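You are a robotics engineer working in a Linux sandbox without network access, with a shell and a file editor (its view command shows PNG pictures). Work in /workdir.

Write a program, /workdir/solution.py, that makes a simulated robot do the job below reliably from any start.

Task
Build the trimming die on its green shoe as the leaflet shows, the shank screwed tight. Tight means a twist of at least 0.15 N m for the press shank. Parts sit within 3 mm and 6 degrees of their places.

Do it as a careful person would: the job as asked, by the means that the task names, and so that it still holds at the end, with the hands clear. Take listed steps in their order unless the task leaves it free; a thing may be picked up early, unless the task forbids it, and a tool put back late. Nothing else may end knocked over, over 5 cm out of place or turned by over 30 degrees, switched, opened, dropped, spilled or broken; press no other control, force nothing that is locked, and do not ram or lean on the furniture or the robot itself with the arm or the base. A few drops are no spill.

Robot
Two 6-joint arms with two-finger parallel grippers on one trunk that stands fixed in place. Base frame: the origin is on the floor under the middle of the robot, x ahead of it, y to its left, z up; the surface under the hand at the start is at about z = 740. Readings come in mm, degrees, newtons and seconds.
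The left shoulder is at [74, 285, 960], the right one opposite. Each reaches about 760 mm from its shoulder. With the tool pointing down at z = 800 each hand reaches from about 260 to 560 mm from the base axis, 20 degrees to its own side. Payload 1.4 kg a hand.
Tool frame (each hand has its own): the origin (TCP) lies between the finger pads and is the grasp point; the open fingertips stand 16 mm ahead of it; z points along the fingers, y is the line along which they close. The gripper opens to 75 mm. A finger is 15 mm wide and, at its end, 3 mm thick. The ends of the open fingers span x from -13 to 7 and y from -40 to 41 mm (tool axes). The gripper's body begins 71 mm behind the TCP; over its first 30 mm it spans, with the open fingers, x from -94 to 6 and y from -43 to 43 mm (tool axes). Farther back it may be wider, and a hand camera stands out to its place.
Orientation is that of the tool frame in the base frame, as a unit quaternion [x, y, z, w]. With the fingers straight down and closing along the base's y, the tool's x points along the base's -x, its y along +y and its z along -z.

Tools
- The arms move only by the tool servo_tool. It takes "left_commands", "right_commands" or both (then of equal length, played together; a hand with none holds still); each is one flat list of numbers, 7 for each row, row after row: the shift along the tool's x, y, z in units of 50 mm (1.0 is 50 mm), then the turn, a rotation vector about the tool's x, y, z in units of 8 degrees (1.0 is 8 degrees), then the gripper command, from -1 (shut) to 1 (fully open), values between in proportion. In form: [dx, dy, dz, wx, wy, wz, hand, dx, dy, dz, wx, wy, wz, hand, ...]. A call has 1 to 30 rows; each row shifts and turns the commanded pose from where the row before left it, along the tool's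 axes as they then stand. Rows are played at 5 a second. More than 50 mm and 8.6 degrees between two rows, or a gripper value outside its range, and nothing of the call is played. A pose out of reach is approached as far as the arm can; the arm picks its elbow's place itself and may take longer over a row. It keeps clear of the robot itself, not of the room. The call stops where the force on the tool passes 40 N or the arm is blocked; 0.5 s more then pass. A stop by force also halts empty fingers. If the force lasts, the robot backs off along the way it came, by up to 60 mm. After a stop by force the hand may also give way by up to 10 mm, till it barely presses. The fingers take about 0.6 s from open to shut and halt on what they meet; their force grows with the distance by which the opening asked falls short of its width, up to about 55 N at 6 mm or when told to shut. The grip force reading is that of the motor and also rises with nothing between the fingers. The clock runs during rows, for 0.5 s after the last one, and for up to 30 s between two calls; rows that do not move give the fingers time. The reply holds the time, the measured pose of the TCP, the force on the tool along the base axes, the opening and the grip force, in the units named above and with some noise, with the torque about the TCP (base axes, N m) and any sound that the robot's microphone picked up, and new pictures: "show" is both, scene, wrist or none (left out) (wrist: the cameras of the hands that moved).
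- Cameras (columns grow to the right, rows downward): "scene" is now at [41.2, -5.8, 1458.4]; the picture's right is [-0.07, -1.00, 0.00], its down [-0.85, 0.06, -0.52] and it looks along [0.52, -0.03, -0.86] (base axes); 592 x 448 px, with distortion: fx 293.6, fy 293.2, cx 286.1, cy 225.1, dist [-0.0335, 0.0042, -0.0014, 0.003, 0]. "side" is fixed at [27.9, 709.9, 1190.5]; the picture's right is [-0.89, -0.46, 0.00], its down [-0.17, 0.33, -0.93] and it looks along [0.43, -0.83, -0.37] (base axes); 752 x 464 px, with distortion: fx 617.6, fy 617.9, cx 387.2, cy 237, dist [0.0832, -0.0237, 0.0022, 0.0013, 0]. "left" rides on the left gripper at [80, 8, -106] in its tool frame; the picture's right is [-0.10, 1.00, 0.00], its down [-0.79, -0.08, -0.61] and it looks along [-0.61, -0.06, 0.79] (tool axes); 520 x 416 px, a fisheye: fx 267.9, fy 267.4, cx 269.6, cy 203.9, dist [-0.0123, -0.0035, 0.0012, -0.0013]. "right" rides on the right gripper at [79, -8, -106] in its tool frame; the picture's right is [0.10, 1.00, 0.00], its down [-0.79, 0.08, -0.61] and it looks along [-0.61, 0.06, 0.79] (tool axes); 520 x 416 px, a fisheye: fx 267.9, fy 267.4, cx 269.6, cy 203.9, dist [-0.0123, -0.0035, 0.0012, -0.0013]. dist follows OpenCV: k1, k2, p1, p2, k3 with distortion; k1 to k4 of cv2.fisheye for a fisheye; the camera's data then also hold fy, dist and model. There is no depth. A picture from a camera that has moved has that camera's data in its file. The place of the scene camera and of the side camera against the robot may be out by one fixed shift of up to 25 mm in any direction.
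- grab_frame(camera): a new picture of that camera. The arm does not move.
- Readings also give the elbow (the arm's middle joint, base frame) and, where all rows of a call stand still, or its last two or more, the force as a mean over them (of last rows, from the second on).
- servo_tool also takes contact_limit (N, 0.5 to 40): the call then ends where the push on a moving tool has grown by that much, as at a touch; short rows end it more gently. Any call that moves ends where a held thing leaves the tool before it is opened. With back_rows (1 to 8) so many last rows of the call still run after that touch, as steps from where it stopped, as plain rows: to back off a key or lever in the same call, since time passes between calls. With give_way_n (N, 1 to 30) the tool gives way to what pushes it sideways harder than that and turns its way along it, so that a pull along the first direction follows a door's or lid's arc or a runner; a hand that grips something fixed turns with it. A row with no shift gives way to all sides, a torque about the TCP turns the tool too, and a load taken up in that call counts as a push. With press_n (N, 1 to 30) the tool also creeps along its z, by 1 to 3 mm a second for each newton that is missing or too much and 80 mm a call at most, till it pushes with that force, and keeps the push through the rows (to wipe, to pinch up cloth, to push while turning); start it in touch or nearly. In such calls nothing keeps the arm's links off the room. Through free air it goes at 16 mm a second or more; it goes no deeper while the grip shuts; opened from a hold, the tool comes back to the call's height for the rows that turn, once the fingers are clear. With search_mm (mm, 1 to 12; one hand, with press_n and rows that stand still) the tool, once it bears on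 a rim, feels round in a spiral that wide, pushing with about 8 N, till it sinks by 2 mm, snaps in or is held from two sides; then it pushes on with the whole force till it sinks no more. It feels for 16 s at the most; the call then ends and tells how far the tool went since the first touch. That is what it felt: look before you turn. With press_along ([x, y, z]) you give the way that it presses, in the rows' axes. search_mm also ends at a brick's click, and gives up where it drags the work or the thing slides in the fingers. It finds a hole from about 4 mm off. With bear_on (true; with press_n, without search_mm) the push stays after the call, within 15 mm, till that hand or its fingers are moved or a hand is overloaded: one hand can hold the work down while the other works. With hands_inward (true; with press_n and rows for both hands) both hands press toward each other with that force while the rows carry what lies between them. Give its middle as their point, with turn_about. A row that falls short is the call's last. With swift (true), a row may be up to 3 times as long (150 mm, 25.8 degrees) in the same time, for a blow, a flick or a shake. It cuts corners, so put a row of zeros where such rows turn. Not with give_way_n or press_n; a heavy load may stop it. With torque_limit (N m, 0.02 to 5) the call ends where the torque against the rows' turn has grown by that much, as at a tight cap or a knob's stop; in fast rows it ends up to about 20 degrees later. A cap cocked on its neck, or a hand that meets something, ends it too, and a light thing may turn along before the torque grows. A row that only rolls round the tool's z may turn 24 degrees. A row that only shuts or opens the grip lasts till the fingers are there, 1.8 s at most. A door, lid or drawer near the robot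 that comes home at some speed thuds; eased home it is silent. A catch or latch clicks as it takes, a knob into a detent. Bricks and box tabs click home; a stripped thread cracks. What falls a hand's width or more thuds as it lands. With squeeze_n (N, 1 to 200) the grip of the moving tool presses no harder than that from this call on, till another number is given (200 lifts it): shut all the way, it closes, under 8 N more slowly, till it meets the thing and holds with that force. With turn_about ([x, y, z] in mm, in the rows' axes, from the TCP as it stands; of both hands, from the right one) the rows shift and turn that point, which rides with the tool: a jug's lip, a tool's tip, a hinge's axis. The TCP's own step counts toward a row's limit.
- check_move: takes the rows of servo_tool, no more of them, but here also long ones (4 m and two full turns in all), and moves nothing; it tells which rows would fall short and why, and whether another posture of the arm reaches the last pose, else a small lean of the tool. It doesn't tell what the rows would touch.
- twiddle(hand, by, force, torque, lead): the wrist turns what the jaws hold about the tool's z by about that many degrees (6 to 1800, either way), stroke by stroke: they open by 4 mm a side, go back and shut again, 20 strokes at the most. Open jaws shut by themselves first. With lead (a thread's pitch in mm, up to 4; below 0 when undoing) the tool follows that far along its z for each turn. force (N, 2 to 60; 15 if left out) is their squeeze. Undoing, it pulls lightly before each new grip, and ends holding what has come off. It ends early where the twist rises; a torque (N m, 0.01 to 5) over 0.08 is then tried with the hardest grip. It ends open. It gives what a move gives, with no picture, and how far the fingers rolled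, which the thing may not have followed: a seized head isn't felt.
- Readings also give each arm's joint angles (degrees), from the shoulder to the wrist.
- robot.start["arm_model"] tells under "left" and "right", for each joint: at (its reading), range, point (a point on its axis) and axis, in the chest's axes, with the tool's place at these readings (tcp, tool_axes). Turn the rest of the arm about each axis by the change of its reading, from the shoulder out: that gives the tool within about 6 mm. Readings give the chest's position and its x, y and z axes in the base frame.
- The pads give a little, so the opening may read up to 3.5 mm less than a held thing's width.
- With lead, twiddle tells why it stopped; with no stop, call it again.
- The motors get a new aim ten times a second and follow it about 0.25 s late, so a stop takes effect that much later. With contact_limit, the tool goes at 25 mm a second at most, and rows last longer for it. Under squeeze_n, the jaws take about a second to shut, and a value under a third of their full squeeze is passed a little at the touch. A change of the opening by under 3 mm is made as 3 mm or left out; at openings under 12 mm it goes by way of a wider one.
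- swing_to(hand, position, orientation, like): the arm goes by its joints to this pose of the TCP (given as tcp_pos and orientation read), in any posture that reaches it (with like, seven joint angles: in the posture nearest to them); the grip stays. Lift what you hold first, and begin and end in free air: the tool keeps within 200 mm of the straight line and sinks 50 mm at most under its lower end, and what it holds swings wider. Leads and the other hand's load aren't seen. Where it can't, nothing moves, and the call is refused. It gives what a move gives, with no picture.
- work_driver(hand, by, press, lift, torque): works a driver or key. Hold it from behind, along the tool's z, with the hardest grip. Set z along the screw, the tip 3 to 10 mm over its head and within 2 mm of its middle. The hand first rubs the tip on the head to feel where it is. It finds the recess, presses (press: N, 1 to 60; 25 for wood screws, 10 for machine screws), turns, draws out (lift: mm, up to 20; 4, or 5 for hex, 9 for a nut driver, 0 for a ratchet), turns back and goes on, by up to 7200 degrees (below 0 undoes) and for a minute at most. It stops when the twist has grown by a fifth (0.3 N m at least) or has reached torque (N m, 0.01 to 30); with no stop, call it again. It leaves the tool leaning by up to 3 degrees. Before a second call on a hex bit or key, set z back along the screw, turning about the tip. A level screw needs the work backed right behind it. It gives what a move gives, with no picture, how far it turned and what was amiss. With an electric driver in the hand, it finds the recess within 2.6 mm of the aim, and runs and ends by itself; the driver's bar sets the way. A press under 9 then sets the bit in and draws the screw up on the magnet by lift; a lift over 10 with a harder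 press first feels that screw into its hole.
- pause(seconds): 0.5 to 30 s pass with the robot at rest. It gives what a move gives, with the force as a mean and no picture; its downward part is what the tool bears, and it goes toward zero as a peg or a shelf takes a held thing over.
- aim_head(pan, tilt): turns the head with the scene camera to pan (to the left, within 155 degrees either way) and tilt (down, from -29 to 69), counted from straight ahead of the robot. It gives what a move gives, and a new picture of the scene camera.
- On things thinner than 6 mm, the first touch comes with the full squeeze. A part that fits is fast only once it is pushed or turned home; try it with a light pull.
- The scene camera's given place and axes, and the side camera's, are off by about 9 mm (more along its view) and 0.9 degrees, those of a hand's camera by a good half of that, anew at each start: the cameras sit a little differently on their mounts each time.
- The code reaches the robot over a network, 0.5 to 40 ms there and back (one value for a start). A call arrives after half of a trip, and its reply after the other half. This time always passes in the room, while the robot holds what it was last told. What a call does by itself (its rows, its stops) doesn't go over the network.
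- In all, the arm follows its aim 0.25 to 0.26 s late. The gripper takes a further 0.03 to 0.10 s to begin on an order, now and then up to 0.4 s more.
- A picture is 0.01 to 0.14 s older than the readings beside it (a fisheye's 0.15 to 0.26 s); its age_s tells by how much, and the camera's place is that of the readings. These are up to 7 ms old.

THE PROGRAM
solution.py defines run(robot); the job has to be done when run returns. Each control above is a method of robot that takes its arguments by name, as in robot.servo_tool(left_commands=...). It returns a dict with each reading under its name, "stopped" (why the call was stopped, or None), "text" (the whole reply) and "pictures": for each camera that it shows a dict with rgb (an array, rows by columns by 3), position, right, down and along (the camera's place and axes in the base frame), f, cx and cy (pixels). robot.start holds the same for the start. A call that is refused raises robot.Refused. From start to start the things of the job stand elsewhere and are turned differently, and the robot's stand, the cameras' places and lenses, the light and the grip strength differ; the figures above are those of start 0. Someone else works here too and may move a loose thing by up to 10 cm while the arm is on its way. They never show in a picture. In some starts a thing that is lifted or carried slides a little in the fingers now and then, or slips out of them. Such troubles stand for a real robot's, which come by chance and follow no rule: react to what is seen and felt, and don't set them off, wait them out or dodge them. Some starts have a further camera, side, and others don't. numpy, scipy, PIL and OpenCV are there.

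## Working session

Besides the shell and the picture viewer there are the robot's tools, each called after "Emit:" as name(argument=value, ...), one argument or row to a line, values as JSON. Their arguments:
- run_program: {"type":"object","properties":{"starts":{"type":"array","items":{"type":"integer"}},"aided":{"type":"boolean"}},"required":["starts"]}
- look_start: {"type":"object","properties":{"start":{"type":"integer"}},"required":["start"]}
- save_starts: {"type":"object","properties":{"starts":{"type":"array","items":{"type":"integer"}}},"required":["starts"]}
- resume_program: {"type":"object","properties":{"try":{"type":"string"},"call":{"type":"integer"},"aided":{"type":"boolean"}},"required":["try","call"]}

Start 0 reads:
clock: 0.0
left_tcp_pos: [273.1, 22.3, 981.0]
left_orientation: [0.003, 1.0, 0.0, 0.005]
left_ft_force: [-0.5, 0.2, 0.2]
left_torque: [-0.04, 0.0, 0.03]
left_finger_gap: 74.9
left_finger_force: 0.1
left_joint angles: [47.4, 23.6, 0.0, 75.7, 80.3, 90.5, 47.1]
left_elbow: [144.8, 208.0, 1201.9]
right_tcp_pos: [328.7, -216.7, 979.3]
right_orientation: [0.0, 1.0, 0.004, -0.001]
right_ft_force: [-0.3, 0.0, -0.2]
right_torque: [0.01, 0.02, -0.01]
right_finger_gap: 74.9
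right_finger_force: 0.0
right_joint angles: [14.7, 11.2, 0.0, 92.4, 76.3, 89.5, 14.6]
right_elbow: [128.9, -282.0, 1219.0]
chest position: [-0.2, 0.0, 959.8]
chest axes: [[1.0, 0.0, 0.0], [0.0, 1.0, 0.0], [0.0, 0.0, 1.0]]
head pan, tilt: [-3.8, 58.9]
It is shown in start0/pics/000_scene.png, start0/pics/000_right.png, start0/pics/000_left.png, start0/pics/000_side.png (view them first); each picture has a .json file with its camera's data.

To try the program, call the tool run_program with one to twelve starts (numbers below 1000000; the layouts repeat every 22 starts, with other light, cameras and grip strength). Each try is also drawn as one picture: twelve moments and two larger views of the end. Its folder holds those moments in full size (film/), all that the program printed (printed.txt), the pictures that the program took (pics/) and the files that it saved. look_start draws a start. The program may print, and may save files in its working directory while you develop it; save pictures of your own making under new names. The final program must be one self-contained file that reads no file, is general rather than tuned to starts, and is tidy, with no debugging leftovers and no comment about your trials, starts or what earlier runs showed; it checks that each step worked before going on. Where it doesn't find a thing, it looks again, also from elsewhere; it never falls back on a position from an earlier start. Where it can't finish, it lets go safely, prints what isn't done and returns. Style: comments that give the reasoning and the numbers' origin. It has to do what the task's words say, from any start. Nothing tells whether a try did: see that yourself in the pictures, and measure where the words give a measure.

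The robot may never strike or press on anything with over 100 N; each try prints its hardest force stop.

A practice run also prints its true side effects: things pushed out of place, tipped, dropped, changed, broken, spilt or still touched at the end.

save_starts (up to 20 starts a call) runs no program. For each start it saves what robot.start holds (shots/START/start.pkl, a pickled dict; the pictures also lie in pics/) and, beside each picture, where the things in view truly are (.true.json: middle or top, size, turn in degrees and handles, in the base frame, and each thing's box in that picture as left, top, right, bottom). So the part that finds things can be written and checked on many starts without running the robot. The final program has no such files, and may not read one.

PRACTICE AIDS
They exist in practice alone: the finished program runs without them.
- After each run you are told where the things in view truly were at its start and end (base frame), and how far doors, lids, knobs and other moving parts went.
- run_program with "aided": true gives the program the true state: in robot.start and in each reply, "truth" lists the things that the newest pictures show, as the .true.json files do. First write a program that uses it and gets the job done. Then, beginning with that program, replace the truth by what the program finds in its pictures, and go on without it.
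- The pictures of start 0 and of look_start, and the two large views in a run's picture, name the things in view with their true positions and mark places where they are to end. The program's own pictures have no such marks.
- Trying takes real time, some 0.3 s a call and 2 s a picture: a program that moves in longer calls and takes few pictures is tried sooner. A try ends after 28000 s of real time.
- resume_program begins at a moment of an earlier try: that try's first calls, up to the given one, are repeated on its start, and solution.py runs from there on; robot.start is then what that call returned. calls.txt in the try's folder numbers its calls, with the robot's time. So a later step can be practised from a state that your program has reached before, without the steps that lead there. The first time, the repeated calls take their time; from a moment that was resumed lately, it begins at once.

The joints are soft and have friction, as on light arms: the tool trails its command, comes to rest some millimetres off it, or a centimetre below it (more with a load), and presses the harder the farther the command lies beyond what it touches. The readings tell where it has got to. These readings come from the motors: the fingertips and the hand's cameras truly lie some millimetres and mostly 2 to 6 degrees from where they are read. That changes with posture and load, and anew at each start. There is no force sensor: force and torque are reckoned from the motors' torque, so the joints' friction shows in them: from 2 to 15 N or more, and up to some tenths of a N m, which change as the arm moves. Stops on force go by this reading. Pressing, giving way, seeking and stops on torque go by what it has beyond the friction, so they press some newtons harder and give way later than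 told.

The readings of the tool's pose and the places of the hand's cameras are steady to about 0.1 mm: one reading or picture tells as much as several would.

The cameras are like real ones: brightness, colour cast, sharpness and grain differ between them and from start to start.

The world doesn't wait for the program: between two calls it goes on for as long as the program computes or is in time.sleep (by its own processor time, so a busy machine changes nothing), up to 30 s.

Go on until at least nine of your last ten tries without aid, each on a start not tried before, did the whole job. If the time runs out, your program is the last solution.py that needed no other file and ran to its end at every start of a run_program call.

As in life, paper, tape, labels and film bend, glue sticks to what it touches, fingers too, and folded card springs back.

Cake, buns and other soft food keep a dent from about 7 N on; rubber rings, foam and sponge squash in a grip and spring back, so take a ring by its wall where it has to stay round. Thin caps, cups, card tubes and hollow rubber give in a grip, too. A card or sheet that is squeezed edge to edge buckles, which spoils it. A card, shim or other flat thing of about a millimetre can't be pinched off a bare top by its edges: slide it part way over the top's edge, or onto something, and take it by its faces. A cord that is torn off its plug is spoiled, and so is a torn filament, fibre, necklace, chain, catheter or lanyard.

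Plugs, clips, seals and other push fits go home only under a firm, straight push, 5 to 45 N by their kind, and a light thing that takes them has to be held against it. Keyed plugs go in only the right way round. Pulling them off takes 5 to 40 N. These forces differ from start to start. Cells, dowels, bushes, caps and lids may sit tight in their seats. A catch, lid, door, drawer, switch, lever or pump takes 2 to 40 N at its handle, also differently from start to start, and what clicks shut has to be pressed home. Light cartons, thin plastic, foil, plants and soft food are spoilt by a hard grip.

```bash
cd /workdir; ls -laR . | head -50; cat start0/pics/*.json | head -150; nproc; free -g; python3 -c "import cv2, scipy, numpy; print(cv2.__version__, scipy.__version__, numpy.__version__)"
```

```text
.:
total 16
drwxr-xr-x  4 agent agent 4096 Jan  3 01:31 .
drwxr-xr-x 22 root  root  4096 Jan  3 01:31 ..
drwxr-xr-x  2 agent agent 4096 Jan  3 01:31 pics
drwxr-xr-x  3 agent agent 4096 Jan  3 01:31 start0

./pics:
total 8
drwxr-xr-x 2 agent agent 4096 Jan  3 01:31 .
drwxr-xr-x 4 agent agent 4096 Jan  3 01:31 ..

./start0:
total 12
drwxr-xr-x 3 agent agent 4096 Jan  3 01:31 .
drwxr-xr-x 4 agent agent 4096 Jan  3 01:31 ..
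drwxr-xr-x 2 agent agent 4096 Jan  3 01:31 pics

./start0/pics:
total 1488
drwxr-xr-x 2 agent agent   4096 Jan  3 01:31 .
drwxr-xr-x 3 agent agent   4096 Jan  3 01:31 ..
-rw-r--r-- 1 agent agent    272 Jan  1  1970 000_left.json
-rw-r--r-- 1 agent agent 321063 Jan  1  1970 000_left.png
-rw-r--r-- 1 agent agent    275 Jan  1  1970 000_right.json
-rw-r--r-- 1 agent agent 347253 Jan  1  1970 000_right.png
-rw-r--r-- 1 agent agent    273 Jan  1  1970 000_scene.json
-rw-r--r-- 1 agent agent 345965 Jan  1  1970 000_scene.png
-rw-r--r-- 1 agent agent    274 Jan  1  1970 000_side.json
-rw-r--r-- 1 agent agent 476144 Jan  1  1970 000_side.png
{"position": [193.0, 29.8, 1086.2], "right": [0.1023, 0.9947, -0.0], "down": [0.7803, -0.0803, 0.6201], "along": [0.6169, -0.0635, -0.7844], "f": 267.9, "cx": 269.6, "cy": 203.9, "fy": 267.4, "dist": [-0.0123, -0.0035, 0.0012, -0.0013], "model": "fisheye", "age_s": 0.231}{"position": [249.1, -225.2, 1085.8], "right": [-0.0985, 0.9951, 0.0076], "down": [0.7884, 0.0734, 0.6107], "along": [0.6071, 0.0662, -0.7918], "f": 267.9, "cx": 269.6, "cy": 203.9, "fy": 267.4, "dist": [-0.0123, -0.0035, 0.0012, -0.0013], "model": "fisheye", "age_s": 0.234}{"position": [41.2, -5.8, 1458.4], "right": [-0.0657, -0.9978, 0.0], "down": [-0.8545, 0.0563, -0.5164], "along": [0.5153, -0.0339, -0.8563], "f": 293.6, "cx": 286.1, "cy": 225.1, "fy": 293.2, "dist": [-0.0335, 0.0042, -0.0014, 0.003, 0], "model": "radial", "age_s": 0.016}{"position": [27.9, 709.9, 1190.5], "right": [-0.8896, -0.4567, 0.0], "down": [-0.1669, 0.3251, -0.9308], "along": [0.4251, -0.8281, -0.3654], "f": 617.6, "cx": 387.2, "cy": 237.0, "fy": 617.9, "dist": [0.0832, -0.0237, 0.0022, 0.0013, 0], "model": "radial", "age_s": 0.114}2
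               total        used        free      shared  buff/cache   available
Mem:               3           0           3           0           0           3
Swap:              0           0           0
4.12.0 1.16.1 2.3.5
```

View /workdir/start0/pics/000_scene.png

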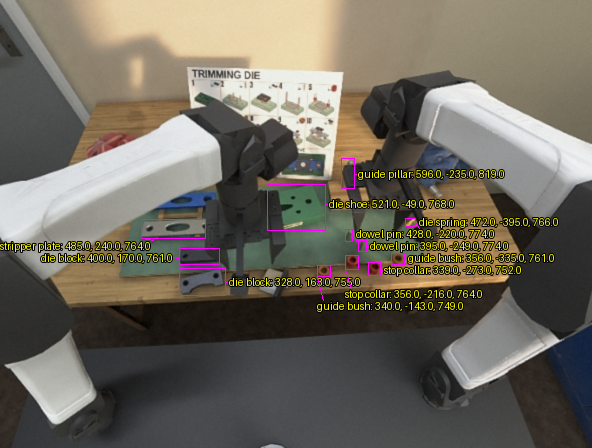

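View /workdir/start0/pics/000_right.png

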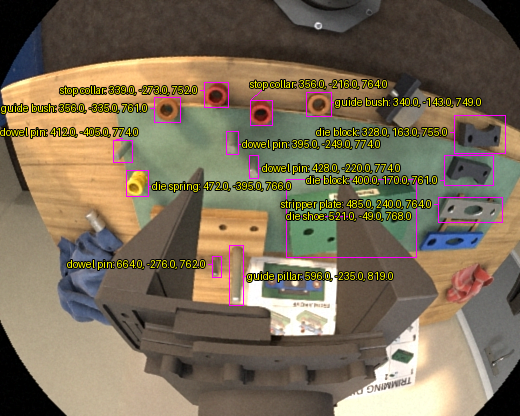

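View /workdir/start0/pics/000_left.png

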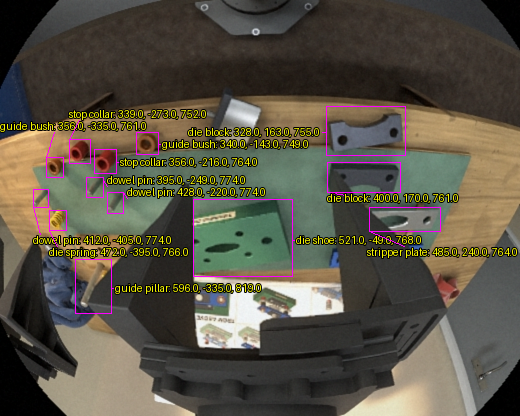

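View /workdir/start0/pics/000_side.png

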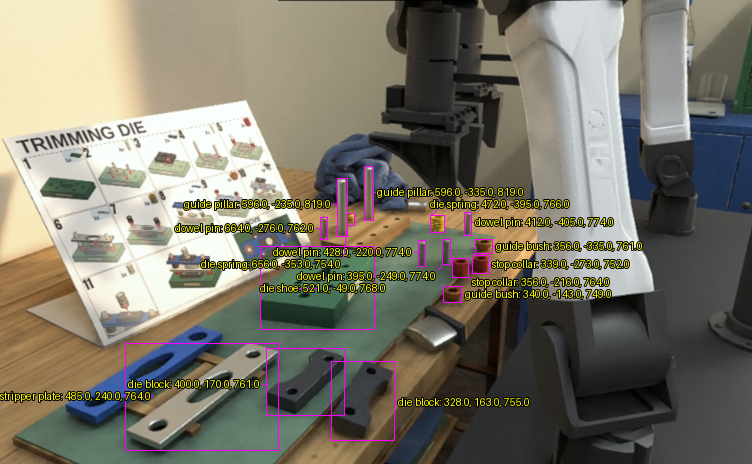

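Emit:
save_starts(
  starts=[0,1,2,3,4,5,6,7,8,9,10,11,12,13,14,15,16,17,18,19],
)

```text
shots/0: start.pkl, pics/000_scene.true.json, pics/000_right.true.json, pics/000_left.true.json, pics/000_side.true.json
shots/1: start.pkl, pics/000_scene.true.json, pics/000_right.true.json, pics/000_left.true.json, pics/000_side.true.json
shots/2: start.pkl, pics/000_scene.true.json, pics/000_right.true.json, pics/000_left.true.json, pics/000_side.true.json
shots/3: start.pkl, pics/000_scene.true.json, pics/000_right.true.json, pics/000_left.true.json, pics/000_side.true.json
shots/4: start.pkl, pics/000_scene.true.json, pics/000_right.true.json, pics/000_left.true.json, pics/000_side.true.json
shots/5: start.pkl, pics/000_scene.true.json, pics/000_right.true.json, pics/000_left.true.json, pics/000_side.true.json
shots/6: start.pkl, pics/000_scene.true.json, pics/000_right.true.json, pics/000_left.true.json, pics/000_side.true.json
shots/7: start.pkl, pics/000_scene.true.json, pics/000_right.true.json, pics/000_left.true.json, pics/000_side.true.json
shots/8: start.pkl, pics/000_scene.true.json, pics/000_right.true.json, pics/000_left.true.json, pics/000_side.true.json
shots/9: start.pkl, pics/000_scene.true.json, pics/000_right.true.json, pics/000_left.true.json, pics/000_side.true.json
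shots/10: start.pkl, pics/000_scene.true.json, pics/000_right.true.json, pics/000_left.true.json, pics/000_side.true.json
shots/11: start.pkl, pics/000_scene.true.json, pics/000_right.true.json, pics/000_left.true.json, pics/000_side.true.json
shots/12: start.pkl, pics/000_scene.true.json, pics/000_right.true.json, pics/000_left.true.json, pics/000_side.true.json
shots/13: start.pkl, pics/000_scene.true.json, pics/000_right.true.json, pics/000_left.true.json, pics/000_side.true.json
shots/14: start.pkl, pics/000_scene.true.json, pics/000_right.true.json, pics/000_left.true.json, pics/000_side.true.json
shots/15: start.pkl, pics/000_scene.true.json, pics/000_right.true.json, pics/000_left.true.json, pics/000_side.true.json
shots/16: start.pkl, pics/000_scene.true.json, pics/000_right.true.json, pics/000_left.true.json, pics/000_side.true.json
shots/17: start.pkl, pics/000_scene.true.json, pics/000_right.true.json, pics/000_left.true.json, pics/000_side.true.json
shots/18: start.pkl, pics/000_scene.true.json, pics/000_right.true.json, pics/000_left.true.json, pics/000_side.true.json
shots/19: start.pkl, pics/000_scene.true.json, pics/000_right.true.json, pics/000_left.true.json, pics/000_side.true.json
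```

Emit:
save_starts(
  starts=[20,21,22,23,24,25],
)

```text
shots/20: start.pkl, pics/000_scene.true.json, pics/000_right.true.json, pics/000_left.true.json, pics/000_side.true.json
shots/21: start.pkl, pics/000_scene.true.json, pics/000_right.true.json, pics/000_left.true.json, pics/000_side.true.json
shots/22: start.pkl, pics/000_scene.true.json, pics/000_right.true.json, pics/000_left.true.json, pics/000_side.true.json
shots/23: start.pkl, pics/000_scene.true.json, pics/000_right.true.json, pics/000_left.true.json, pics/000_side.true.json
shots/24: start.pkl, pics/000_scene.true.json, pics/000_right.true.json, pics/000_left.true.json, pics/000_side.true.json
shots/25: start.pkl, pics/000_scene.true.json, pics/000_right.true.json, pics/000_left.true.json, pics/000_side.true.json
```

```bash
cd /workdir; ls shots/0 shots/0/pics; cat shots/0/pics/000_side.true.json; echo; python3 -c "
import pickle
s=pickle.load(open('shots/0/start.pkl','rb'))
for k,v in s.items():
    if k=='pictures':
        for c,p in v.items(): print(c,{a:(b if a!='rgb' else b.shape) for a,b in p.items()})
    else: print(k,':',v)
"
```

```text
shots/0:
pics
start.pkl

shots/0/pics:
000_left.json
000_left.png
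000_left.true.json
000_right.json
000_right.png
000_right.true.json
000_scene.json
000_scene.png
000_scene.true.json
000_side.json
000_side.png
000_side.true.json
{"time_s": 0.0, "things": [{"name": "die shoe", "centre": [521.0, -49.0, 768.0], "size": [210.0, 110.0, 32.0], "yaw": 103.0, "tilt": 0, "foot_top_z": [752.0, 784.0], "box": [260, 246, 374, 329]}, {"name": "dowel pin", "centre": [428.0, -220.0, 774.0], "size": [12.0, 12.0, 44.0], "yaw": 47.0, "tilt": 0, "foot_top_z": [752.0, 796.0], "box": [418, 240, 425, 266]}, {"name": "dowel pin", "centre": [395.0, -249.0, 774.0], "size": [12.0, 12.0, 44.0], "yaw": 66.0, "tilt": 0, "foot_top_z": [752.0, 796.0], "box": [442, 239, 450, 264]}, {"name": "dowel pin", "centre": [412.0, -405.0, 774.0], "size": [12.0, 12.0, 44.0], "yaw": -108.0, "tilt": 0, "foot_top_z": [752.0, 796.0], "box": [464, 212, 471, 235]}, {"name": "dowel pin", "centre": [664.0, -276.0, 762.0], "size": [12.0, 12.0, 44.0], "yaw": -28.0, "tilt": 0, "foot_top_z": [740.0, 784.0], "box": [320, 217, 327, 239]}, {"name": "die block", "centre": [328.0, 163.0, 755.0], "size": [104.0, 39.0, 18.0], "yaw": 101.0, "tilt": 13, "foot_top_z": [740.0, 770.0], "box": [331, 361, 394, 440]}, {"name": "guide pillar", "centre": [596.0, -235.0, 819.0], "size": [16.0, 16.0, 122.0], "yaw": -90.0, "tilt": 0, "foot_top_z": [758.0, 880.0], "box": [337, 178, 347, 236]}, {"name": "stop collar", "centre": [356.0, -216.0, 764.0], "size": [26.0, 26.0, 24.0], "yaw": 90.0, "tilt": 0, "foot_top_z": [752.0, 776.0], "box": [452, 258, 468, 277]}, {"name": "die spring", "centre": [472.0, -395.0, 766.0], "size": [27.0, 27.0, 28.0], "yaw": 113.0, "tilt": 0, "foot_top_z": [752.0, 780.0], "box": [430, 215, 444, 232]}, {"name": "guide bush", "centre": [356.0, -335.0, 761.0], "size": [29.0, 29.0, 18.0],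 "yaw": 171.0, "tilt": 0, "foot_top_z": [752.0, 770.0], "box": [475, 239, 492, 253]}, {"name": "die block", "centre": [400.0, 170.0, 761.0], "size": [104.0, 39.0, 18.0], "yaw": -90.0, "tilt": 0, "foot_top_z": [752.0, 770.0], "box": [266, 348, 344, 415]}, {"name": "guide pillar", "centre": [596.0, -335.0, 819.0], "size": [16.0, 16.0, 122.0], "yaw": -90.0, "tilt": 0, "foot_top_z": [758.0, 880.0], "box": [364, 166, 373, 220]}, {"name": "stop collar", "centre": [339.0, -273.0, 752.0], "size": [26.0, 26.0, 24.0], "yaw": 60.0, "tilt": 0, "foot_top_z": [740.0, 764.0], "box": [472, 255, 488, 273]}, {"name": "die spring", "centre": [656.0, -353.0, 754.0], "size": [27.0, 27.0, 28.0], "yaw": -126.0, "tilt": 0, "foot_top_z": [740.0, 768.0], "box": [347, 213, 354, 225]}, {"name": "guide bush", "centre": [340.0, -143.0, 749.0], "size": [29.0, 29.0, 18.0], "yaw": -45.0, "tilt": 0, "foot_top_z": [740.0, 758.0], "box": [443, 286, 461, 302]}, {"name": "stripper plate", "centre": [485.0, 240.0, 764.0], "size": [192.0, 46.0, 8.0], "yaw": -90.0, "tilt": 0, "foot_top_z": [760.0, 768.0], "box": [125, 343, 278, 450]}]}
stopped : None
text : clock: 0.0
left_tcp_pos: [273.1, 22.3, 981.0]
left_orientation: [0.003, 1.0, 0.0, 0.005]
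left_ft_force: [-0.5, 0.2, 0.2]
left_torque: [-0.04, 0.0, 0.03]
left_finger_gap: 74.9
left_finger_force: 0.1
left_joint angles: [47.4, 23.6, 0.0, 75.7, 80.3, 90.5, 47.1]
left_elbow: [144.8, 208.0, 1201.9]
right_tcp_pos: [328.7, -216.7, 979.3]
right_orientation: [0.0, 1.0, 0.004, -0.001]
right_ft_force: [-0.3, 0.0, -0.2]
right_torque: [0.01, 0.02, -0.01]
right_finger_gap: 74.9
right_finger_force: 0.0
right_joint angles: [14.7, 11.2, 0.0, 92.4, 76.3, 89.5, 14.6]
right_elbow: [128.9, -282.0, 1219.0]
chest position: [-0.2, 0.0, 959.8]
chest axes: [[1.0, 0.0, 0.0], [0.0, 1.0, 0.0], [0.0, 0.0, 1.0]]
head pan, tilt: [-3.8, 58.9]
clock : 0.0
left_tcp_pos : [273.1, 22.3, 981.0]
left_orientation : [0.003, 1.0, 0.0, 0.005]
left_ft_force : [-0.5, 0.2, 0.2]
left_torque : [-0.04, 0.0, 0.03]
left_finger_gap : 74.9
left_finger_force : 0.1
left_joint angles : [47.4, 23.6, 0.0, 75.7, 80.3, 90.5, 47.1]
left_elbow : [144.8, 208.0, 1201.9]
right_tcp_pos : [328.7, -216.7, 979.3]
right_orientation : [0.0, 1.0, 0.004, -0.001]
right_ft_force : [-0.3, 0.0, -0.2]
right_torque : [0.01, 0.02, -0.01]
right_finger_gap : 74.9
right_finger_force : 0.0
right_joint angles : [14.7, 11.2, 0.0, 92.4, 76.3, 89.5, 14.6]
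right_elbow : [128.9, -282.0, 1219.0]
chest position : [-0.2, 0.0, 959.8]
chest axes : [[1.0, 0.0, 0.0], [0.0, 1.0, 0.0], [0.0, 0.0, 1.0]]
head pan, tilt : [-3.8, 58.9]
scene {'position': array([  41.2,   -5.8, 1458.4]), 'right': array([-0.0657, -0.9978,  0.    ]), 'down': array([-0.8545,  0.0563, -0.5164]), 'along': array([ 0.5153, -0.0339, -0.8563]), 'f': 293.6, 'cx': 286.1, 'cy': 225.1, 'fy': 293.2, 'dist': array([-0.0335,  0.0042, -0.0014,  0.003 ,  0.    ]), 'model': 'radial', 'age_s': 0.016, 'rgb': (448, 592, 3)}
right {'position': array([ 249.1, -225.2, 1085.8]), 'right': array([-0.0985,  0.9951,  0.0076]), 'down': array([0.7884, 0.0734, 0.6107]), 'along': array([ 0.6071,  0.0662, -0.7918]), 'f': 267.9, 'cx': 269.6, 'cy': 203.9, 'fy': 267.4, 'dist': array([-0.0123, -0.0035,  0.0012, -0.0013]), 'model': 'fisheye', 'age_s': 0.234, 'rgb': (416, 520, 3)}
left {'position': array([ 193. ,   29.8, 1086.2]), 'right': array([ 0.1023,  0.9947, -0.    ]), 'down': array([ 0.7803, -0.0803,  0.6201]), 'along': array([ 0.6169, -0.0635, -0.7844]), 'f': 267.9, 'cx': 269.6, 'cy': 203.9, 'fy': 267.4, 'dist': array([-0.0123, -0.0035,  0.0012, -0.0013]), 'model': 'fisheye', 'age_s': 0.231, 'rgb': (416, 520, 3)}
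side {'position': array([  27.9,  709.9, 1190.5]), 'right': array([-0.8896, -0.4567,  0.    ]), 'down': array([-0.1669,  0.3251, -0.9308]), 'along': array([ 0.4251, -0.8281, -0.3654]), 'f': 617.6, 'cx': 387.2, 'cy': 237.0, 'fy': 617.9, 'dist': array([ 0.0832, -0.0237,  0.0022,  0.0013,  0.    ]), 'model': 'radial', 'age_s': 0.114, 'rgb': (464, 752, 3)}
arm_model : {'left': {'at': [47.44, 23.56, 0.0, 75.72, 80.29, 90.46, 47.13], 'range': [[-148.0, 173.0], [-88.0, 118.0], [0.0, 0.0], [2.0, 175.0], [-88.0, 88.0], [2.0, 178.0], [-118.0, 118.0]], 'point': [[60.0, 300.0, -40.9], [73.5, 285.3, 0.0], [73.5, 285.3, 0.0], [144.9, 207.5, 242.0], [315.0, 22.3, 261.7], [342.1, -7.2, 188.0], [315.7, 21.9, 152.4]], 'axis': [[0.0, 0.0, -1.0], [0.7366, 0.6764, 0.0], [0.0, 0.0, 0.0], [0.7366, 0.6764, 0.0], [0.7366, 0.6764, 0.0], [0.6763, -0.7366, 0.0075], [-0.011, 0.0001, 0.9999]], 'slides': [False, False, False, False, False, False, False], 'tcp': [273.2, 22.1, 20.9], 'tool_axes': [[-0.9999, 0.0053, -0.011], [0.0053, 1.0, -0.0001], [0.011, -0.0001, -0.9999]]}, 'right': {'at': [14.65, 11.18, 0.0, 92.43, 76.35, 89.52, 14.64], 'range': [[-148.0, 173.0], [-88.0, 118.0], [0.0, 0.0], [2.0, 175.0], [-88.0, 88.0], [2.0, 178.0], [-118.0, 118.0]], 'point': [[60.0, -300.0, -40.9], [79.3, -294.9, 0.0], [79.3, -294.9, 0.0], [128.9, -282.0, 259.0], [372.9, -218.2, 259.7], [411.2, -208.2, 185.7], [372.9, -217.9, 150.4]], 'axis': [[0.0, 0.0, 1.0], [-0.253, 0.9675, 0.0], [0.0, 0.0, 0.0], [-0.253, 0.9675, 0.0], [-0.253, 0.9675, 0.0], [-0.9675, -0.253, -0.0007], [-0.0015, 0.0083, -1.0]], 'slides': [False, False, False, False, False, False, False], 'tcp': [328.7, -216.8, 19.4], 'tool_axes': [[-1.0, -0.0001, 0.0015], [-0.0001, 1.0, 0.0083], [-0.0015, 0.0083, -1.0]]}}
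```

```bash
cd /workdir; mkdir -p tmp; cat > common.py <<'E'
import pickle, json, glob, numpy as np, cv2
def load(n): return pickle.load(open(f'/workdir/shots/{n}/start.pkl','rb'))
def truth(n):
    out={}
    for f in glob.glob(f'/workdir/shots/{n}/pics/*.true.json'):
        for t in json.load(open(f))['things']:
            out[(t['name'],tuple(t['centre']))]=t
    return sorted(out.values(), key=lambda t:t['name'])
E
python3 -c "
from common import *
for n in range(26):
    s=load(n); print('---',n,[k for k in ('scene','side','left','right') if k in s], s['left_tcp_pos'], s['right_tcp_pos'], s['head pan, tilt'], s['scene']['rgb'].shape, s['left']['rgb'].shape, s['scene']['f'], s['left']['f'], s['chest position'])
    if n<6 or n>21:
      for t in truth(n): print('  ',t['name'],t['centre'],t['size'],t['yaw'],t['tilt'],t['foot_top_z'], {k:v for k,v in t.items() if k not in ('name','centre','size','yaw','tilt','foot_top_z','box')})
im=cv2.imread('shots/0/pics/000_side.png'); cv2.imwrite('tmp/a.png',cv2.resize(im[90:360,0:310],None,fx=4,fy=4,interpolation=cv2.INTER_CUBIC))
"
```

```text
Traceback (most recent call last):
  File "<string>", line 4, in <module>
    s=load(n); print('---',n,[k for k in ('scene','side','left','right') if k in s], s['left_tcp_pos'], s['right_tcp_pos'], s['head pan, tilt'], s['scene']['rgb'].shape, s['left']['rgb'].shape, s['scene']['f'], s['left']['f'], s['chest position'])
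                                                                                                                                                 ~^^^^^^^^^
KeyError: 'scene'
```

View /workdir/tmp/a.png

```text
The path /workdir/tmp/a.png does not exist. Please provide a valid path.
```

```bash
cd /workdir; python3 -c "
from common import *
for n in range(26):
    s=load(n); P=s['pictures']; print('---',n,list(P), s['left_tcp_pos'], s['right_tcp_pos'], s['head pan, tilt'], P['scene']['rgb'].shape, P['left']['rgb'].shape, P['scene']['f'], P['left']['f'], s['chest position'])
    if n<6 or n>21:
      for t in truth(n): print('  ',t['name'],t['centre'],t['size'],t['yaw'],t['tilt'],t['foot_top_z'], {k:v for k,v in t.items() if k not in ('name','centre','size','yaw','tilt','foot_top_z','box')})
im=cv2.imread('shots/0/pics/000_side.png'); cv2.imwrite('tmp/a.png',cv2.resize(im[90:360,0:310],None,fx=4,fy=4,interpolation=cv2.INTER_CUBIC))
"
```

```text
--- 0 ['scene', 'right', 'left', 'side'] [273.1, 22.3, 981.0] [328.7, -216.7, 979.3] [-3.8, 58.9] (448, 592, 3) (416, 520, 3) 293.6 267.9 [-0.2, 0.0, 959.8]
   die block [328.0, 163.0, 755.0] [104.0, 39.0, 18.0] 101.0 13 [740.0, 770.0] {}
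   die block [400.0, 170.0, 761.0] [104.0, 39.0, 18.0] -90.0 0 [752.0, 770.0] {}
   die shoe [521.0, -49.0, 768.0] [210.0, 110.0, 32.0] 103.0 0 [752.0, 784.0] {}
   die spring [472.0, -395.0, 766.0] [27.0, 27.0, 28.0] 113.0 0 [752.0, 780.0] {}
   die spring [656.0, -353.0, 754.0] [27.0, 27.0, 28.0] -126.0 0 [740.0, 768.0] {}
   dowel pin [428.0, -220.0, 774.0] [12.0, 12.0, 44.0] 47.0 0 [752.0, 796.0] {}
   dowel pin [395.0, -249.0, 774.0] [12.0, 12.0, 44.0] 66.0 0 [752.0, 796.0] {}
   dowel pin [412.0, -405.0, 774.0] [12.0, 12.0, 44.0] -108.0 0 [752.0, 796.0] {}
   dowel pin [664.0, -276.0, 762.0] [12.0, 12.0, 44.0] -28.0 0 [740.0, 784.0] {}
   guide bush [356.0, -335.0, 761.0] [29.0, 29.0, 18.0] 171.0 0 [752.0, 770.0] {}
   guide bush [340.0, -143.0, 749.0] [29.0, 29.0, 18.0] -45.0 0 [740.0, 758.0] {}
   guide pillar [596.0, -235.0, 819.0] [16.0, 16.0, 122.0] -90.0 0 [758.0, 880.0] {}
   guide pillar [596.0, -335.0, 819.0] [16.0, 16.0, 122.0] -90.0 0 [758.0, 880.0] {}
   stop collar [356.0, -216.0, 764.0] [26.0, 26.0, 24.0] 90.0 0 [752.0, 776.0] {}
   stop collar [339.0, -273.0, 752.0] [26.0, 26.0, 24.0] 60.0 0 [740.0, 764.0] {}
   stripper plate [485.0, 240.0, 764.0] [192.0, 46.0, 8.0] -90.0 0 [760.0, 768.0] {}
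--- 1 ['scene', 'right', 'left', 'side'] [264.8, 61.3, 980.6] [304.5, -250.0, 1005.4] [-9.1, 59.8] (448, 592, 3) (416, 520, 3) 262.4 267.9 [0.1, -0.2, 960.0]
   die block [328.0, 238.0, 761.0] [104.0, 39.0, 18.0] 77.0 0 [752.0, 770.0] {}
   die block [321.0, 93.0, 761.0] [104.0, 39.0, 18.0] 152.0 0 [752.0, 770.0] {}
   die shoe [529.0, -39.0, 768.0] [210.0, 110.0, 32.0] 91.0 0 [752.0, 784.0] {}
   die spring [311.0, -74.0, 754.0] [27.0, 27.0, 28.0] 71.0 0 [740.0, 768.0] {}
   die spring [440.0, -273.0, 766.0] [27.0, 27.0, 28.0] 7.0 0 [752.0, 780.0] {}
   dowel pin [358.0, -352.0, 774.0] [12.0, 12.0, 44.0] 149.0 0 [752.0, 796.0] {}
   dowel pin [589.0, -200.0, 774.0] [12.0, 12.0, 44.0] -72.0 0 [752.0, 796.0] {}
   dowel pin [575.0, -443.0, 774.0] [12.0, 12.0, 44.0] 74.0 0 [752.0, 796.0] {}
   dowel pin [350.0, -439.0, 774.0] [12.0, 12.0, 44.0] 168.0 0 [752.0, 796.0] {}
   guide bush [340.0, -131.0, 761.0] [29.0, 29.0, 18.0] 88.0 0 [752.0, 770.0] {}
   guide bush [322.0, -478.0, 749.0] [29.0, 29.0, 18.0] -11.0 0 [740.0, 758.0] {}
   guide pillar [576.0, -288.0, 819.0] [16.0, 16.0, 122.0] -88.0 0 [758.0, 880.0] {}
   guide pillar [580.0, -388.0, 819.0] [16.0, 16.0, 122.0] -88.0 0 [758.0, 880.0] {}
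   stop collar [344.0, -396.0, 764.0] [26.0, 26.0, 24.0] 174.0 0 [752.0, 776.0] {}
   stop collar [408.0, -227.0, 764.0] [26.0, 26.0, 24.0] -58.0 0 [752.0, 776.0] {}
   stripper plate [448.0, 183.0, 764.0] [192.0, 46.0, 8.0] -88.0 0 [760.0, 768.0] {}
--- 2 ['scene', 'right', 'left', 'side'] [303.1, 136.8, 978.7] [257.9, -471.1, 976.8] [15.5, 47.0] (448, 592, 3) (416, 520, 3) 242.0 267.9 [-0.1, 0.1, 960.1]
   die block [461.0, 477.0, 757.0] [104.0, 39.0, 18.0] 118.0 9 [740.0, 774.0] {}
   die block [429.0, 288.0, 761.0] [104.0, 39.0, 18.0] 168.0 0 [752.0, 770.0] {}
   die shoe [576.0, 51.0, 768.0] [210.0, 110.0, 32.0] -90.0 0 [752.0, 784.0] {}
   die spring [365.0, -6.0, 753.0] [27.0, 27.0, 28.0] 93.0 90 [734.0, 772.0] {}
   die spring [439.0, -70.0, 766.0] [27.0, 27.0, 28.0] -127.0 0 [752.0, 780.0] {}
   dowel pin [720.0, -214.0, 762.0] [12.0, 12.0, 44.0] 162.0 0 [740.0, 784.0] {}
   dowel pin [477.0, -239.0, 774.0] [12.0, 12.0, 44.0] -179.0 0 [752.0, 796.0] {}
   dowel pin [503.0, -328.0, 774.0] [12.0, 12.0, 44.0] -106.0 0 [752.0, 796.0] {}
   dowel pin [445.0, -342.0, 774.0] [12.0, 12.0, 44.0] -66.0 0 [752.0, 796.0] {}
   guide bush [362.0, -90.0, 749.0] [29.0, 29.0, 18.0] 5.0 0 [740.0, 758.0] {}
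   guide bush [407.0, -295.0, 761.0] [29.0, 29.0, 18.0] -150.0 0 [752.0, 770.0] {}
   guide pillar [644.0, -164.0, 819.0] [16.0, 16.0, 122.0] -90.0 0 [758.0, 880.0] {}
   guide pillar [645.0, -264.0, 819.0] [16.0, 16.0, 122.0] -90.0 0 [758.0, 880.0] {}
   stop collar [483.0, 159.0, 764.0] [26.0, 26.0, 24.0] -6.0 0 [752.0, 776.0] {}
   stop collar [383.0, -182.0, 753.0] [26.0, 26.0, 24.0] -87.0 90 [737.0, 768.0] {}
   stripper plate [530.0, 310.0, 764.0] [192.0, 46.0, 8.0] -90.0 0 [760.0, 768.0] {}
--- 3 ['scene', 'right', 'left', 'side'] [286.9, 273.9, 977.8] [299.7, -402.4, 976.7] [15.7, 59.8] (448, 592, 3) (416, 520, 3) 297.2 267.9 [0.0, 0.1, 960.0]
   die block [350.0, 532.0, 760.0] [104.0, 39.0, 18.0] -84.0 28 [740.0, 780.0] {}
   die block [401.0, 219.0, 761.0] [104.0, 39.0, 18.0] 93.0 0 [752.0, 770.0] {}
   die shoe [530.0, 130.0, 768.0] [210.0, 110.0, 32.0] -90.0 0 [752.0, 784.0] {}
   die spring [431.0, 64.0, 766.0] [27.0, 27.0, 28.0] 140.0 0 [752.0, 780.0] {}
   die spring [407.0, -74.0, 766.0] [27.0, 27.0, 28.0] 49.0 0 [752.0, 780.0] {}
   dowel pin [612.0, 71.0, 774.0] [12.0, 12.0, 44.0] -167.0 0 [752.0, 796.0] {}
   dowel pin [649.0, -216.0, 746.0] [12.0, 12.0, 44.0] 91.0 90 [739.0, 753.0] {}
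   dowel pin [338.0, -96.0, 762.0] [12.0, 12.0, 44.0] 58.0 0 [740.0, 784.0] {}
   dowel pin [453.0, -10.0, 774.0] [12.0, 12.0, 44.0] 164.0 0 [752.0, 796.0] {}
   guide bush [386.0, -320.0, 749.0] [29.0, 29.0, 18.0] -58.0 180 [740.0, 758.0] {}
   guide bush [650.0, -121.0, 749.0] [29.0, 29.0, 18.0] -159.0 0 [740.0, 758.0] {}
   guide pillar [596.0, -85.0, 819.0] [16.0, 16.0, 122.0] -90.0 0 [758.0, 880.0] {}
   guide pillar [596.0, -185.0, 819.0] [16.0, 16.0, 122.0] -90.0 0 [758.0, 880.0] {}
   stop collar [325.0, -145.0, 752.0] [26.0, 26.0, 24.0] -79.0 0 [740.0, 764.0] {}
   stop collar [337.0, 86.0, 752.0] [26.0, 26.0, 24.0] 49.0 0 [740.0, 764.0] {}
   stripper plate [485.0, 390.0, 764.0] [192.0, 46.0, 8.0] -90.0 0 [760.0, 768.0] {}
--- 4 ['scene', 'right', 'left', 'side'] [265.8, 60.3, 980.9] [338.0, -311.5, 979.6] [4.3, 64.3] (448, 592, 3) (416, 520, 3) 329.9 267.9 [0.0, -0.1, 960.0]
   die block [246.0, 369.0, 761.0] [104.0, 39.0, 18.0] -135.0 0 [752.0, 770.0] {}
   die block [345.0, 460.0, 759.0] [104.0, 39.0, 18.0] -180.0 35 [740.0, 778.0] {}
   die shoe [427.0, 19.0, 768.0] [210.0, 110.0, 32.0] -74.0 0 [752.0, 784.0] {}
   die spring [385.0, -380.0, 753.0] [27.0, 27.0, 28.0] -177.0 90 [734.0, 772.0] {}
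   die spring [325.0, -176.0, 766.0] [27.0, 27.0, 28.0] 178.0 0 [752.0, 780.0] {}
   dowel pin [588.0, -312.0, 762.0] [12.0, 12.0, 44.0] -65.0 0 [740.0, 784.0] {}
   dowel pin [297.0, -30.0, 774.0] [12.0, 12.0, 44.0] 83.0 0 [752.0, 796.0] {}
   dowel pin [347.0, -211.0, 774.0] [12.0, 12.0, 44.0] 35.0 0 [752.0, 796.0] {}
   dowel pin [310.0, -401.0, 762.0] [12.0, 12.0, 44.0] 15.0 0 [740.0, 784.0] {}
   guide bush [305.0, 107.0, 761.0] [29.0, 29.0, 18.0] -63.0 0 [752.0, 770.0] {}
   guide bush [227.0, -336.0, 750.0] [29.0, 29.0, 18.0] -105.0 8 [739.0, 762.0] {}
   guide pillar [480.0, -161.0, 819.0] [16.0, 16.0, 122.0] -90.0 0 [758.0, 880.0] {}
   guide pillar [480.0, -261.0, 819.0] [16.0, 16.0, 122.0] -90.0 0 [758.0, 880.0] {}
   stop collar [208.0, -79.0, 752.0] [26.0, 26.0, 24.0] -178.0 0 [740.0, 764.0] {}
   stop collar [557.0, -256.0, 752.0] [26.0, 26.0, 24.0] 140.0 0 [740.0, 764.0] {}
   stripper plate [369.0, 314.0, 764.0] [192.0, 46.0, 8.0] -90.0 0 [760.0, 768.0] {}
--- 5 ['scene', 'right', 'left', 'side'] [299.6, 145.6, 978.7] [263.1, -461.0, 1014.2] [15.2, 54.4] (448, 592, 3) (416, 520, 3) 288.5 267.9 [-0.1, 0.2, 960.1]
   die block [366.0, 360.0, 761.0] [104.0, 39.0, 18.0] 41.0 0 [752.0, 770.0] {}
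   die block [403.0, 224.0, 761.0] [104.0, 39.0, 18.0] 140.0 0 [752.0, 770.0] {}
   die shoe [530.0, 130.0, 768.0] [210.0, 110.0, 32.0] -90.0 0 [752.0, 784.0] {}
   die spring [511.0, -310.0, 754.0] [27.0, 27.0, 28.0] 80.0 0 [740.0, 768.0] {}
   die spring [651.0, -194.0, 754.0] [27.0, 27.0, 28.0] 121.0 0 [740.0, 768.0] {}
   dowel pin [329.0, 23.0, 762.0] [12.0, 12.0, 44.0] 12.0 0 [740.0, 784.0] {}
   dowel pin [689.0, -156.0, 762.0] [12.0, 12.0, 44.0] -100.0 0 [740.0, 784.0] {}
   dowel pin [529.0, -255.0, 774.0] [12.0, 12.0, 44.0] -77.0 0 [752.0, 796.0] {}
   dowel pin [497.0, -119.0, 774.0] [12.0, 12.0, 44.0] 90.0 0 [752.0, 796.0] {}
   guide bush [432.0, -264.0, 761.0] [29.0, 29.0, 18.0] -15.0 0 [752.0, 770.0] {}
   guide bush [343.0, -87.0, 750.0] [29.0, 29.0, 18.0] 73.0 8 [739.0, 762.0] {}
   guide pillar [596.0, -85.0, 819.0] [16.0, 16.0, 122.0] -90.0 0 [758.0, 880.0] {}
   guide pillar [596.0, -185.0, 819.0] [16.0, 16.0, 122.0] -90.0 0 [758.0, 880.0] {}
   stop collar [329.0, -258.0, 753.0] [26.0, 26.0, 24.0] -90.0 90 [737.0, 768.0] {}
   stop collar [447.0, -202.0, 764.0] [26.0, 26.0, 24.0] -76.0 0 [752.0, 776.0] {}
   stripper plate [485.0, 390.0, 764.0] [192.0, 46.0, 8.0] -90.0 0 [760.0, 768.0] {}
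--- 6 ['scene', 'right', 'left', 'side'] [267.2, 61.2, 979.3] [338.3, -257.1, 979.0] [-3.2, 60.1] (448, 592, 3) (416, 520, 3) 255.9 267.9 [-0.0, 0.0, 959.8]
--- 7 ['scene', 'right', 'left', 'side'] [311.5, 120.5, 980.0] [304.1, -135.3, 1016.2] [5.3, 61.4] (448, 592, 3) (416, 520, 3) 314.4 267.9 [0.1, 0.0, 960.0]
--- 8 ['scene', 'right', 'left', 'side'] [295.7, 157.7, 978.5] [283.5, -431.2, 975.8] [10.0, 62.9] (448, 592, 3) (416, 520, 3) 283.3 267.9 [0.0, -0.2, 960.1]
--- 9 ['scene', 'right', 'left', 'side'] [271.6, 35.9, 980.6] [278.7, -279.0, 979.3] [-3.6, 61.2] (448, 592, 3) (416, 520, 3) 326.6 267.9 [0.1, -0.1, 960.1]
--- 10 ['scene', 'right', 'left', 'side'] [259.3, 89.4, 1017.4] [300.6, -142.5, 1001.6] [1.5, 60.5] (448, 592, 3) (416, 520, 3) 260.7 267.9 [0.1, 0.0, 959.9]
--- 11 ['scene', 'right', 'left', 'side'] [272.2, 33.5, 981.2] [296.6, -259.0, 979.2] [9.6, 55.0] (448, 592, 3) (416, 520, 3) 248.7 267.9 [-0.2, -0.1, 959.8]
--- 12 ['scene', 'right', 'left', 'side'] [263.9, 67.0, 979.6] [348.3, -279.4, 978.6] [7.3, 56.7] (448, 592, 3) (416, 520, 3) 284.6 267.9 [-0.0, 0.1, 959.9]
--- 13 ['scene', 'right', 'left', 'side'] [305.4, 131.9, 979.1] [301.3, -138.7, 1015.1] [3.4, 62.0] (448, 592, 3) (416, 520, 3) 246.6 267.9 [-0.2, -0.1, 960.1]
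--- 14 ['scene', 'right', 'left', 'side'] [308.6, 136.6, 982.8] [309.7, -120.2, 980.1] [8.8, 62.5] (448, 592, 3) (416, 520, 3) 264.6 267.9 [-0.0, -0.0, 960.1]
--- 15 ['scene', 'right', 'left', 'side'] [270.3, 47.9, 979.8] [231.7, -500.8, 1003.2] [-9.4, 59.3] (448, 592, 3) (416, 520, 3) 258.5 267.9 [-0.1, -0.1, 960.1]
--- 16 ['scene', 'right', 'left', 'side'] [294.1, 411.9, 999.6] [323.0, -226.6, 1019.0] [-6.9, 49.6] (448, 592, 3) (416, 520, 3) 301.1 267.9 [-0.0, -0.1, 960.0]
--- 17 ['scene', 'right', 'left', 'side'] [266.1, 69.8, 979.3] [253.5, -477.2, 1019.2] [-2.6, 59.4] (448, 592, 3) (416, 520, 3) 311.8 267.9 [-0.1, -0.0, 959.9]
--- 18 ['scene', 'right', 'left', 'side'] [259.1, 84.0, 1004.1] [319.3, -228.8, 1001.7] [8.8, 63.0] (448, 592, 3) (416, 520, 3) 248.9 267.9 [0.1, 0.0, 960.0]
--- 19 ['scene', 'right', 'left', 'side'] [273.3, 22.2, 981.1] [304.0, -345.5, 979.2] [-4.7, 60.1] (448, 592, 3) (416, 520, 3) 285.7 267.9 [-0.1, -0.1, 960.0]
--- 20 ['scene', 'right', 'left', 'side'] [247.2, 112.8, 1030.5] [289.4, -165.8, 1027.4] [-0.2, 60.9] (448, 592, 3) (416, 520, 3) 319.7 267.9 [-0.1, -0.1, 959.9]
--- 21 ['scene', 'right', 'left', 'side'] [292.6, 163.2, 978.5] [274.0, -444.9, 999.7] [9.6, 60.0] (448, 592, 3) (416, 520, 3) 273.3 267.9 [-0.1, 0.1, 959.9]
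--- 22 ['scene', 'right', 'left', 'side'] [265.9, 56.4, 980.7] [303.7, -250.5, 1032.1] [-1.2, 59.8] (448, 592, 3) (416, 520, 3) 300.7 267.9 [0.1, 0.1, 960.0]
   die block [328.0, 163.0, 755.0] [104.0, 39.0, 18.0] 101.0 13 [740.0, 770.0] {}
   die block [400.0, 170.0, 761.0] [104.0, 39.0, 18.0] -90.0 0 [752.0, 770.0] {}
   die shoe [521.0, -49.0, 768.0] [210.0, 110.0, 32.0] 103.0 0 [752.0, 784.0] {}
   die spring [472.0, -395.0, 766.0] [27.0, 27.0, 28.0] 113.0 0 [752.0, 780.0] {}
   die spring [656.0, -353.0, 754.0] [27.0, 27.0, 28.0] -126.0 0 [740.0, 768.0] {}
   dowel pin [428.0, -220.0, 774.0] [12.0, 12.0, 44.0] 47.0 0 [752.0, 796.0] {}
   dowel pin [395.0, -249.0, 774.0] [12.0, 12.0, 44.0] 66.0 0 [752.0, 796.0] {}
   dowel pin [412.0, -405.0, 774.0] [12.0, 12.0, 44.0] -108.0 0 [752.0, 796.0] {}
   dowel pin [664.0, -276.0, 762.0] [12.0, 12.0, 44.0] -28.0 0 [740.0, 784.0] {}
   guide bush [356.0, -335.0, 761.0] [29.0, 29.0, 18.0] 171.0 0 [752.0, 770.0] {}
   guide bush [340.0, -143.0, 749.0] [29.0, 29.0, 18.0] -45.0 0 [740.0, 758.0] {}
   guide pillar [596.0, -235.0, 819.0] [16.0, 16.0, 122.0] -90.0 0 [758.0, 880.0] {}
   guide pillar [596.0, -335.0, 819.0] [16.0, 16.0, 122.0] -90.0 0 [758.0, 880.0] {}
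   stop collar [356.0, -216.0, 764.0] [26.0, 26.0, 24.0] 90.0 0 [752.0, 776.0] {}
   stop collar [339.0, -273.0, 752.0] [26.0, 26.0, 24.0] 60.0 0 [740.0, 764.0] {}
   stripper plate [485.0, 240.0, 764.0] [192.0, 46.0, 8.0] -90.0 0 [760.0, 768.0] {}
--- 23 ['scene', 'right', 'left', 'side'] [264.9, 58.7, 980.6] [329.5, -216.4, 979.9] [-16.0, 59.6] (448, 592, 3) (416, 520, 3) 289.6 267.9 [-0.1, -0.0, 960.1]
   die block [328.0, 238.0, 761.0] [104.0, 39.0, 18.0] 77.0 0 [752.0, 770.0] {}
   die block [321.0, 93.0, 761.0] [104.0, 39.0, 18.0] 152.0 0 [752.0, 770.0] {}
   die shoe [529.0, -39.0, 768.0] [210.0, 110.0, 32.0] 91.0 0 [752.0, 784.0] {}
   die spring [311.0, -74.0, 754.0] [27.0, 27.0, 28.0] 71.0 0 [740.0, 768.0] {}
   die spring [440.0, -273.0, 766.0] [27.0, 27.0, 28.0] 7.0 0 [752.0, 780.0] {}
   dowel pin [358.0, -352.0, 774.0] [12.0, 12.0, 44.0] 149.0 0 [752.0, 796.0] {}
   dowel pin [589.0, -200.0, 774.0] [12.0, 12.0, 44.0] -72.0 0 [752.0, 796.0] {}
   dowel pin [575.0, -443.0, 774.0] [12.0, 12.0, 44.0] 74.0 0 [752.0, 796.0] {}
   dowel pin [350.0, -439.0, 774.0] [12.0, 12.0, 44.0] 168.0 0 [752.0, 796.0] {}
   guide bush [340.0, -131.0, 761.0] [29.0, 29.0, 18.0] 88.0 0 [752.0, 770.0] {}
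   guide bush [322.0, -478.0, 749.0] [29.0, 29.0, 18.0] -11.0 0 [740.0, 758.0] {}
   guide pillar [576.0, -288.0, 819.0] [16.0, 16.0, 122.0] -88.0 0 [758.0, 880.0] {}
   guide pillar [580.0, -388.0, 819.0] [16.0, 16.0, 122.0] -88.0 0 [758.0, 880.0] {}
   stop collar [344.0, -396.0, 764.0] [26.0, 26.0, 24.0] 174.0 0 [752.0, 776.0] {}
   stop collar [408.0, -227.0, 764.0] [26.0, 26.0, 24.0] -58.0 0 [752.0, 776.0] {}
   stripper plate [448.0, 183.0, 764.0] [192.0, 46.0, 8.0] -88.0 0 [760.0, 768.0] {}
--- 24 ['scene', 'right', 'left', 'side'] [271.1, 457.5, 976.2] [258.7, -472.7, 1027.7] [8.4, 62.9] (448, 592, 3) (416, 520, 3) 266.8 267.9 [0.1, -0.3, 959.9]
   die block [461.0, 477.0, 757.0] [104.0, 39.0, 18.0] 118.0 9 [740.0, 774.0] {}
   die block [429.0, 288.0, 761.0] [104.0, 39.0, 18.0] 168.0 0 [752.0, 770.0] {}
   die shoe [576.0, 51.0, 768.0] [210.0, 110.0, 32.0] -90.0 0 [752.0, 784.0] {}
   die spring [365.0, -6.0, 753.0] [27.0, 27.0, 28.0] 93.0 90 [734.0, 772.0] {}
   die spring [439.0, -70.0, 766.0] [27.0, 27.0, 28.0] -127.0 0 [752.0, 780.0] {}
   dowel pin [720.0, -214.0, 762.0] [12.0, 12.0, 44.0] 162.0 0 [740.0, 784.0] {}
   dowel pin [477.0, -239.0, 774.0] [12.0, 12.0, 44.0] -179.0 0 [752.0, 796.0] {}
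   dowel pin [503.0, -328.0, 774.0] [12.0, 12.0, 44.0] -107.0 0 [752.0, 796.0] {}
   dowel pin [445.0, -342.0, 774.0] [12.0, 12.0, 44.0] -66.0 0 [752.0, 796.0] {}
   guide bush [362.0, -90.0, 749.0] [29.0, 29.0, 18.0] 5.0 0 [740.0, 758.0] {}
   guide bush [407.0, -296.0, 761.0] [29.0, 29.0, 18.0] -150.0 0 [752.0, 770.0] {}
   guide pillar [644.0, -164.0, 819.0] [16.0, 16.0, 122.0] -90.0 0 [758.0, 880.0] {}
   guide pillar [644.0, -264.0, 819.0] [16.0, 16.0, 122.0] -90.0 0 [758.0, 880.0] {}
   stop collar [483.0, 159.0, 764.0] [26.0, 26.0, 24.0] -6.0 0 [752.0, 776.0] {}
   stop collar [383.0, -183.0, 753.0] [26.0, 26.0, 24.0] -87.0 90 [737.0, 768.0] {}
   stripper plate [530.0, 310.0, 764.0] [192.0, 46.0, 8.0] -90.0 0 [760.0, 768.0] {}
--- 25 ['scene', 'right', 'left', 'side'] [287.9, 269.1, 1017.1] [296.8, -403.1, 1003.0] [10.8, 60.4] (448, 592, 3) (416, 520, 3) 242.5 267.9 [0.2, 0.0, 959.8]
   die block [350.0, 532.0, 760.0] [104.0, 39.0, 18.0] -84.0 28 [740.0, 780.0] {}
   die block [401.0, 219.0, 761.0] [104.0, 39.0, 18.0] 93.0 0 [752.0, 770.0] {}
   die shoe [530.0, 130.0, 768.0] [210.0, 110.0, 32.0] -90.0 0 [752.0, 784.0] {}
   die spring [431.0, 64.0, 766.0] [27.0, 27.0, 28.0] 140.0 0 [752.0, 780.0] {}
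   die spring [407.0, -74.0, 766.0] [27.0, 27.0, 28.0] 49.0 0 [752.0, 780.0] {}
   dowel pin [612.0, 71.0, 774.0] [12.0, 12.0, 44.0] -167.0 0 [752.0, 796.0] {}
   dowel pin [649.0, -216.0, 746.0] [12.0, 12.0, 44.0] 91.0 90 [739.0, 753.0] {}
   dowel pin [338.0, -96.0, 762.0] [12.0, 12.0, 44.0] 58.0 0 [740.0, 784.0] {}
   dowel pin [453.0, -10.0, 774.0] [12.0, 12.0, 44.0] 164.0 0 [752.0, 796.0] {}
   guide bush [386.0, -320.0, 749.0] [29.0, 29.0, 18.0] -58.0 180 [740.0, 758.0] {}
   guide bush [650.0, -121.0, 749.0] [29.0, 29.0, 18.0] -159.0 0 [740.0, 758.0] {}
   guide pillar [596.0, -85.0, 819.0] [16.0, 16.0, 122.0] -90.0 0 [758.0, 880.0] {}
   guide pillar [596.0, -185.0, 819.0] [16.0, 16.0, 122.0] -90.0 0 [758.0, 880.0] {}
   stop collar [325.0, -145.0, 752.0] [26.0, 26.0, 24.0] -79.0 0 [740.0, 764.0] {}
   stop collar [337.0, 86.0, 752.0] [26.0, 26.0, 24.0] 49.0 0 [740.0, 764.0] {}
   stripper plate [485.0, 390.0, 764.0] [192.0, 46.0, 8.0] -90.0 0 [760.0, 768.0] {}
```

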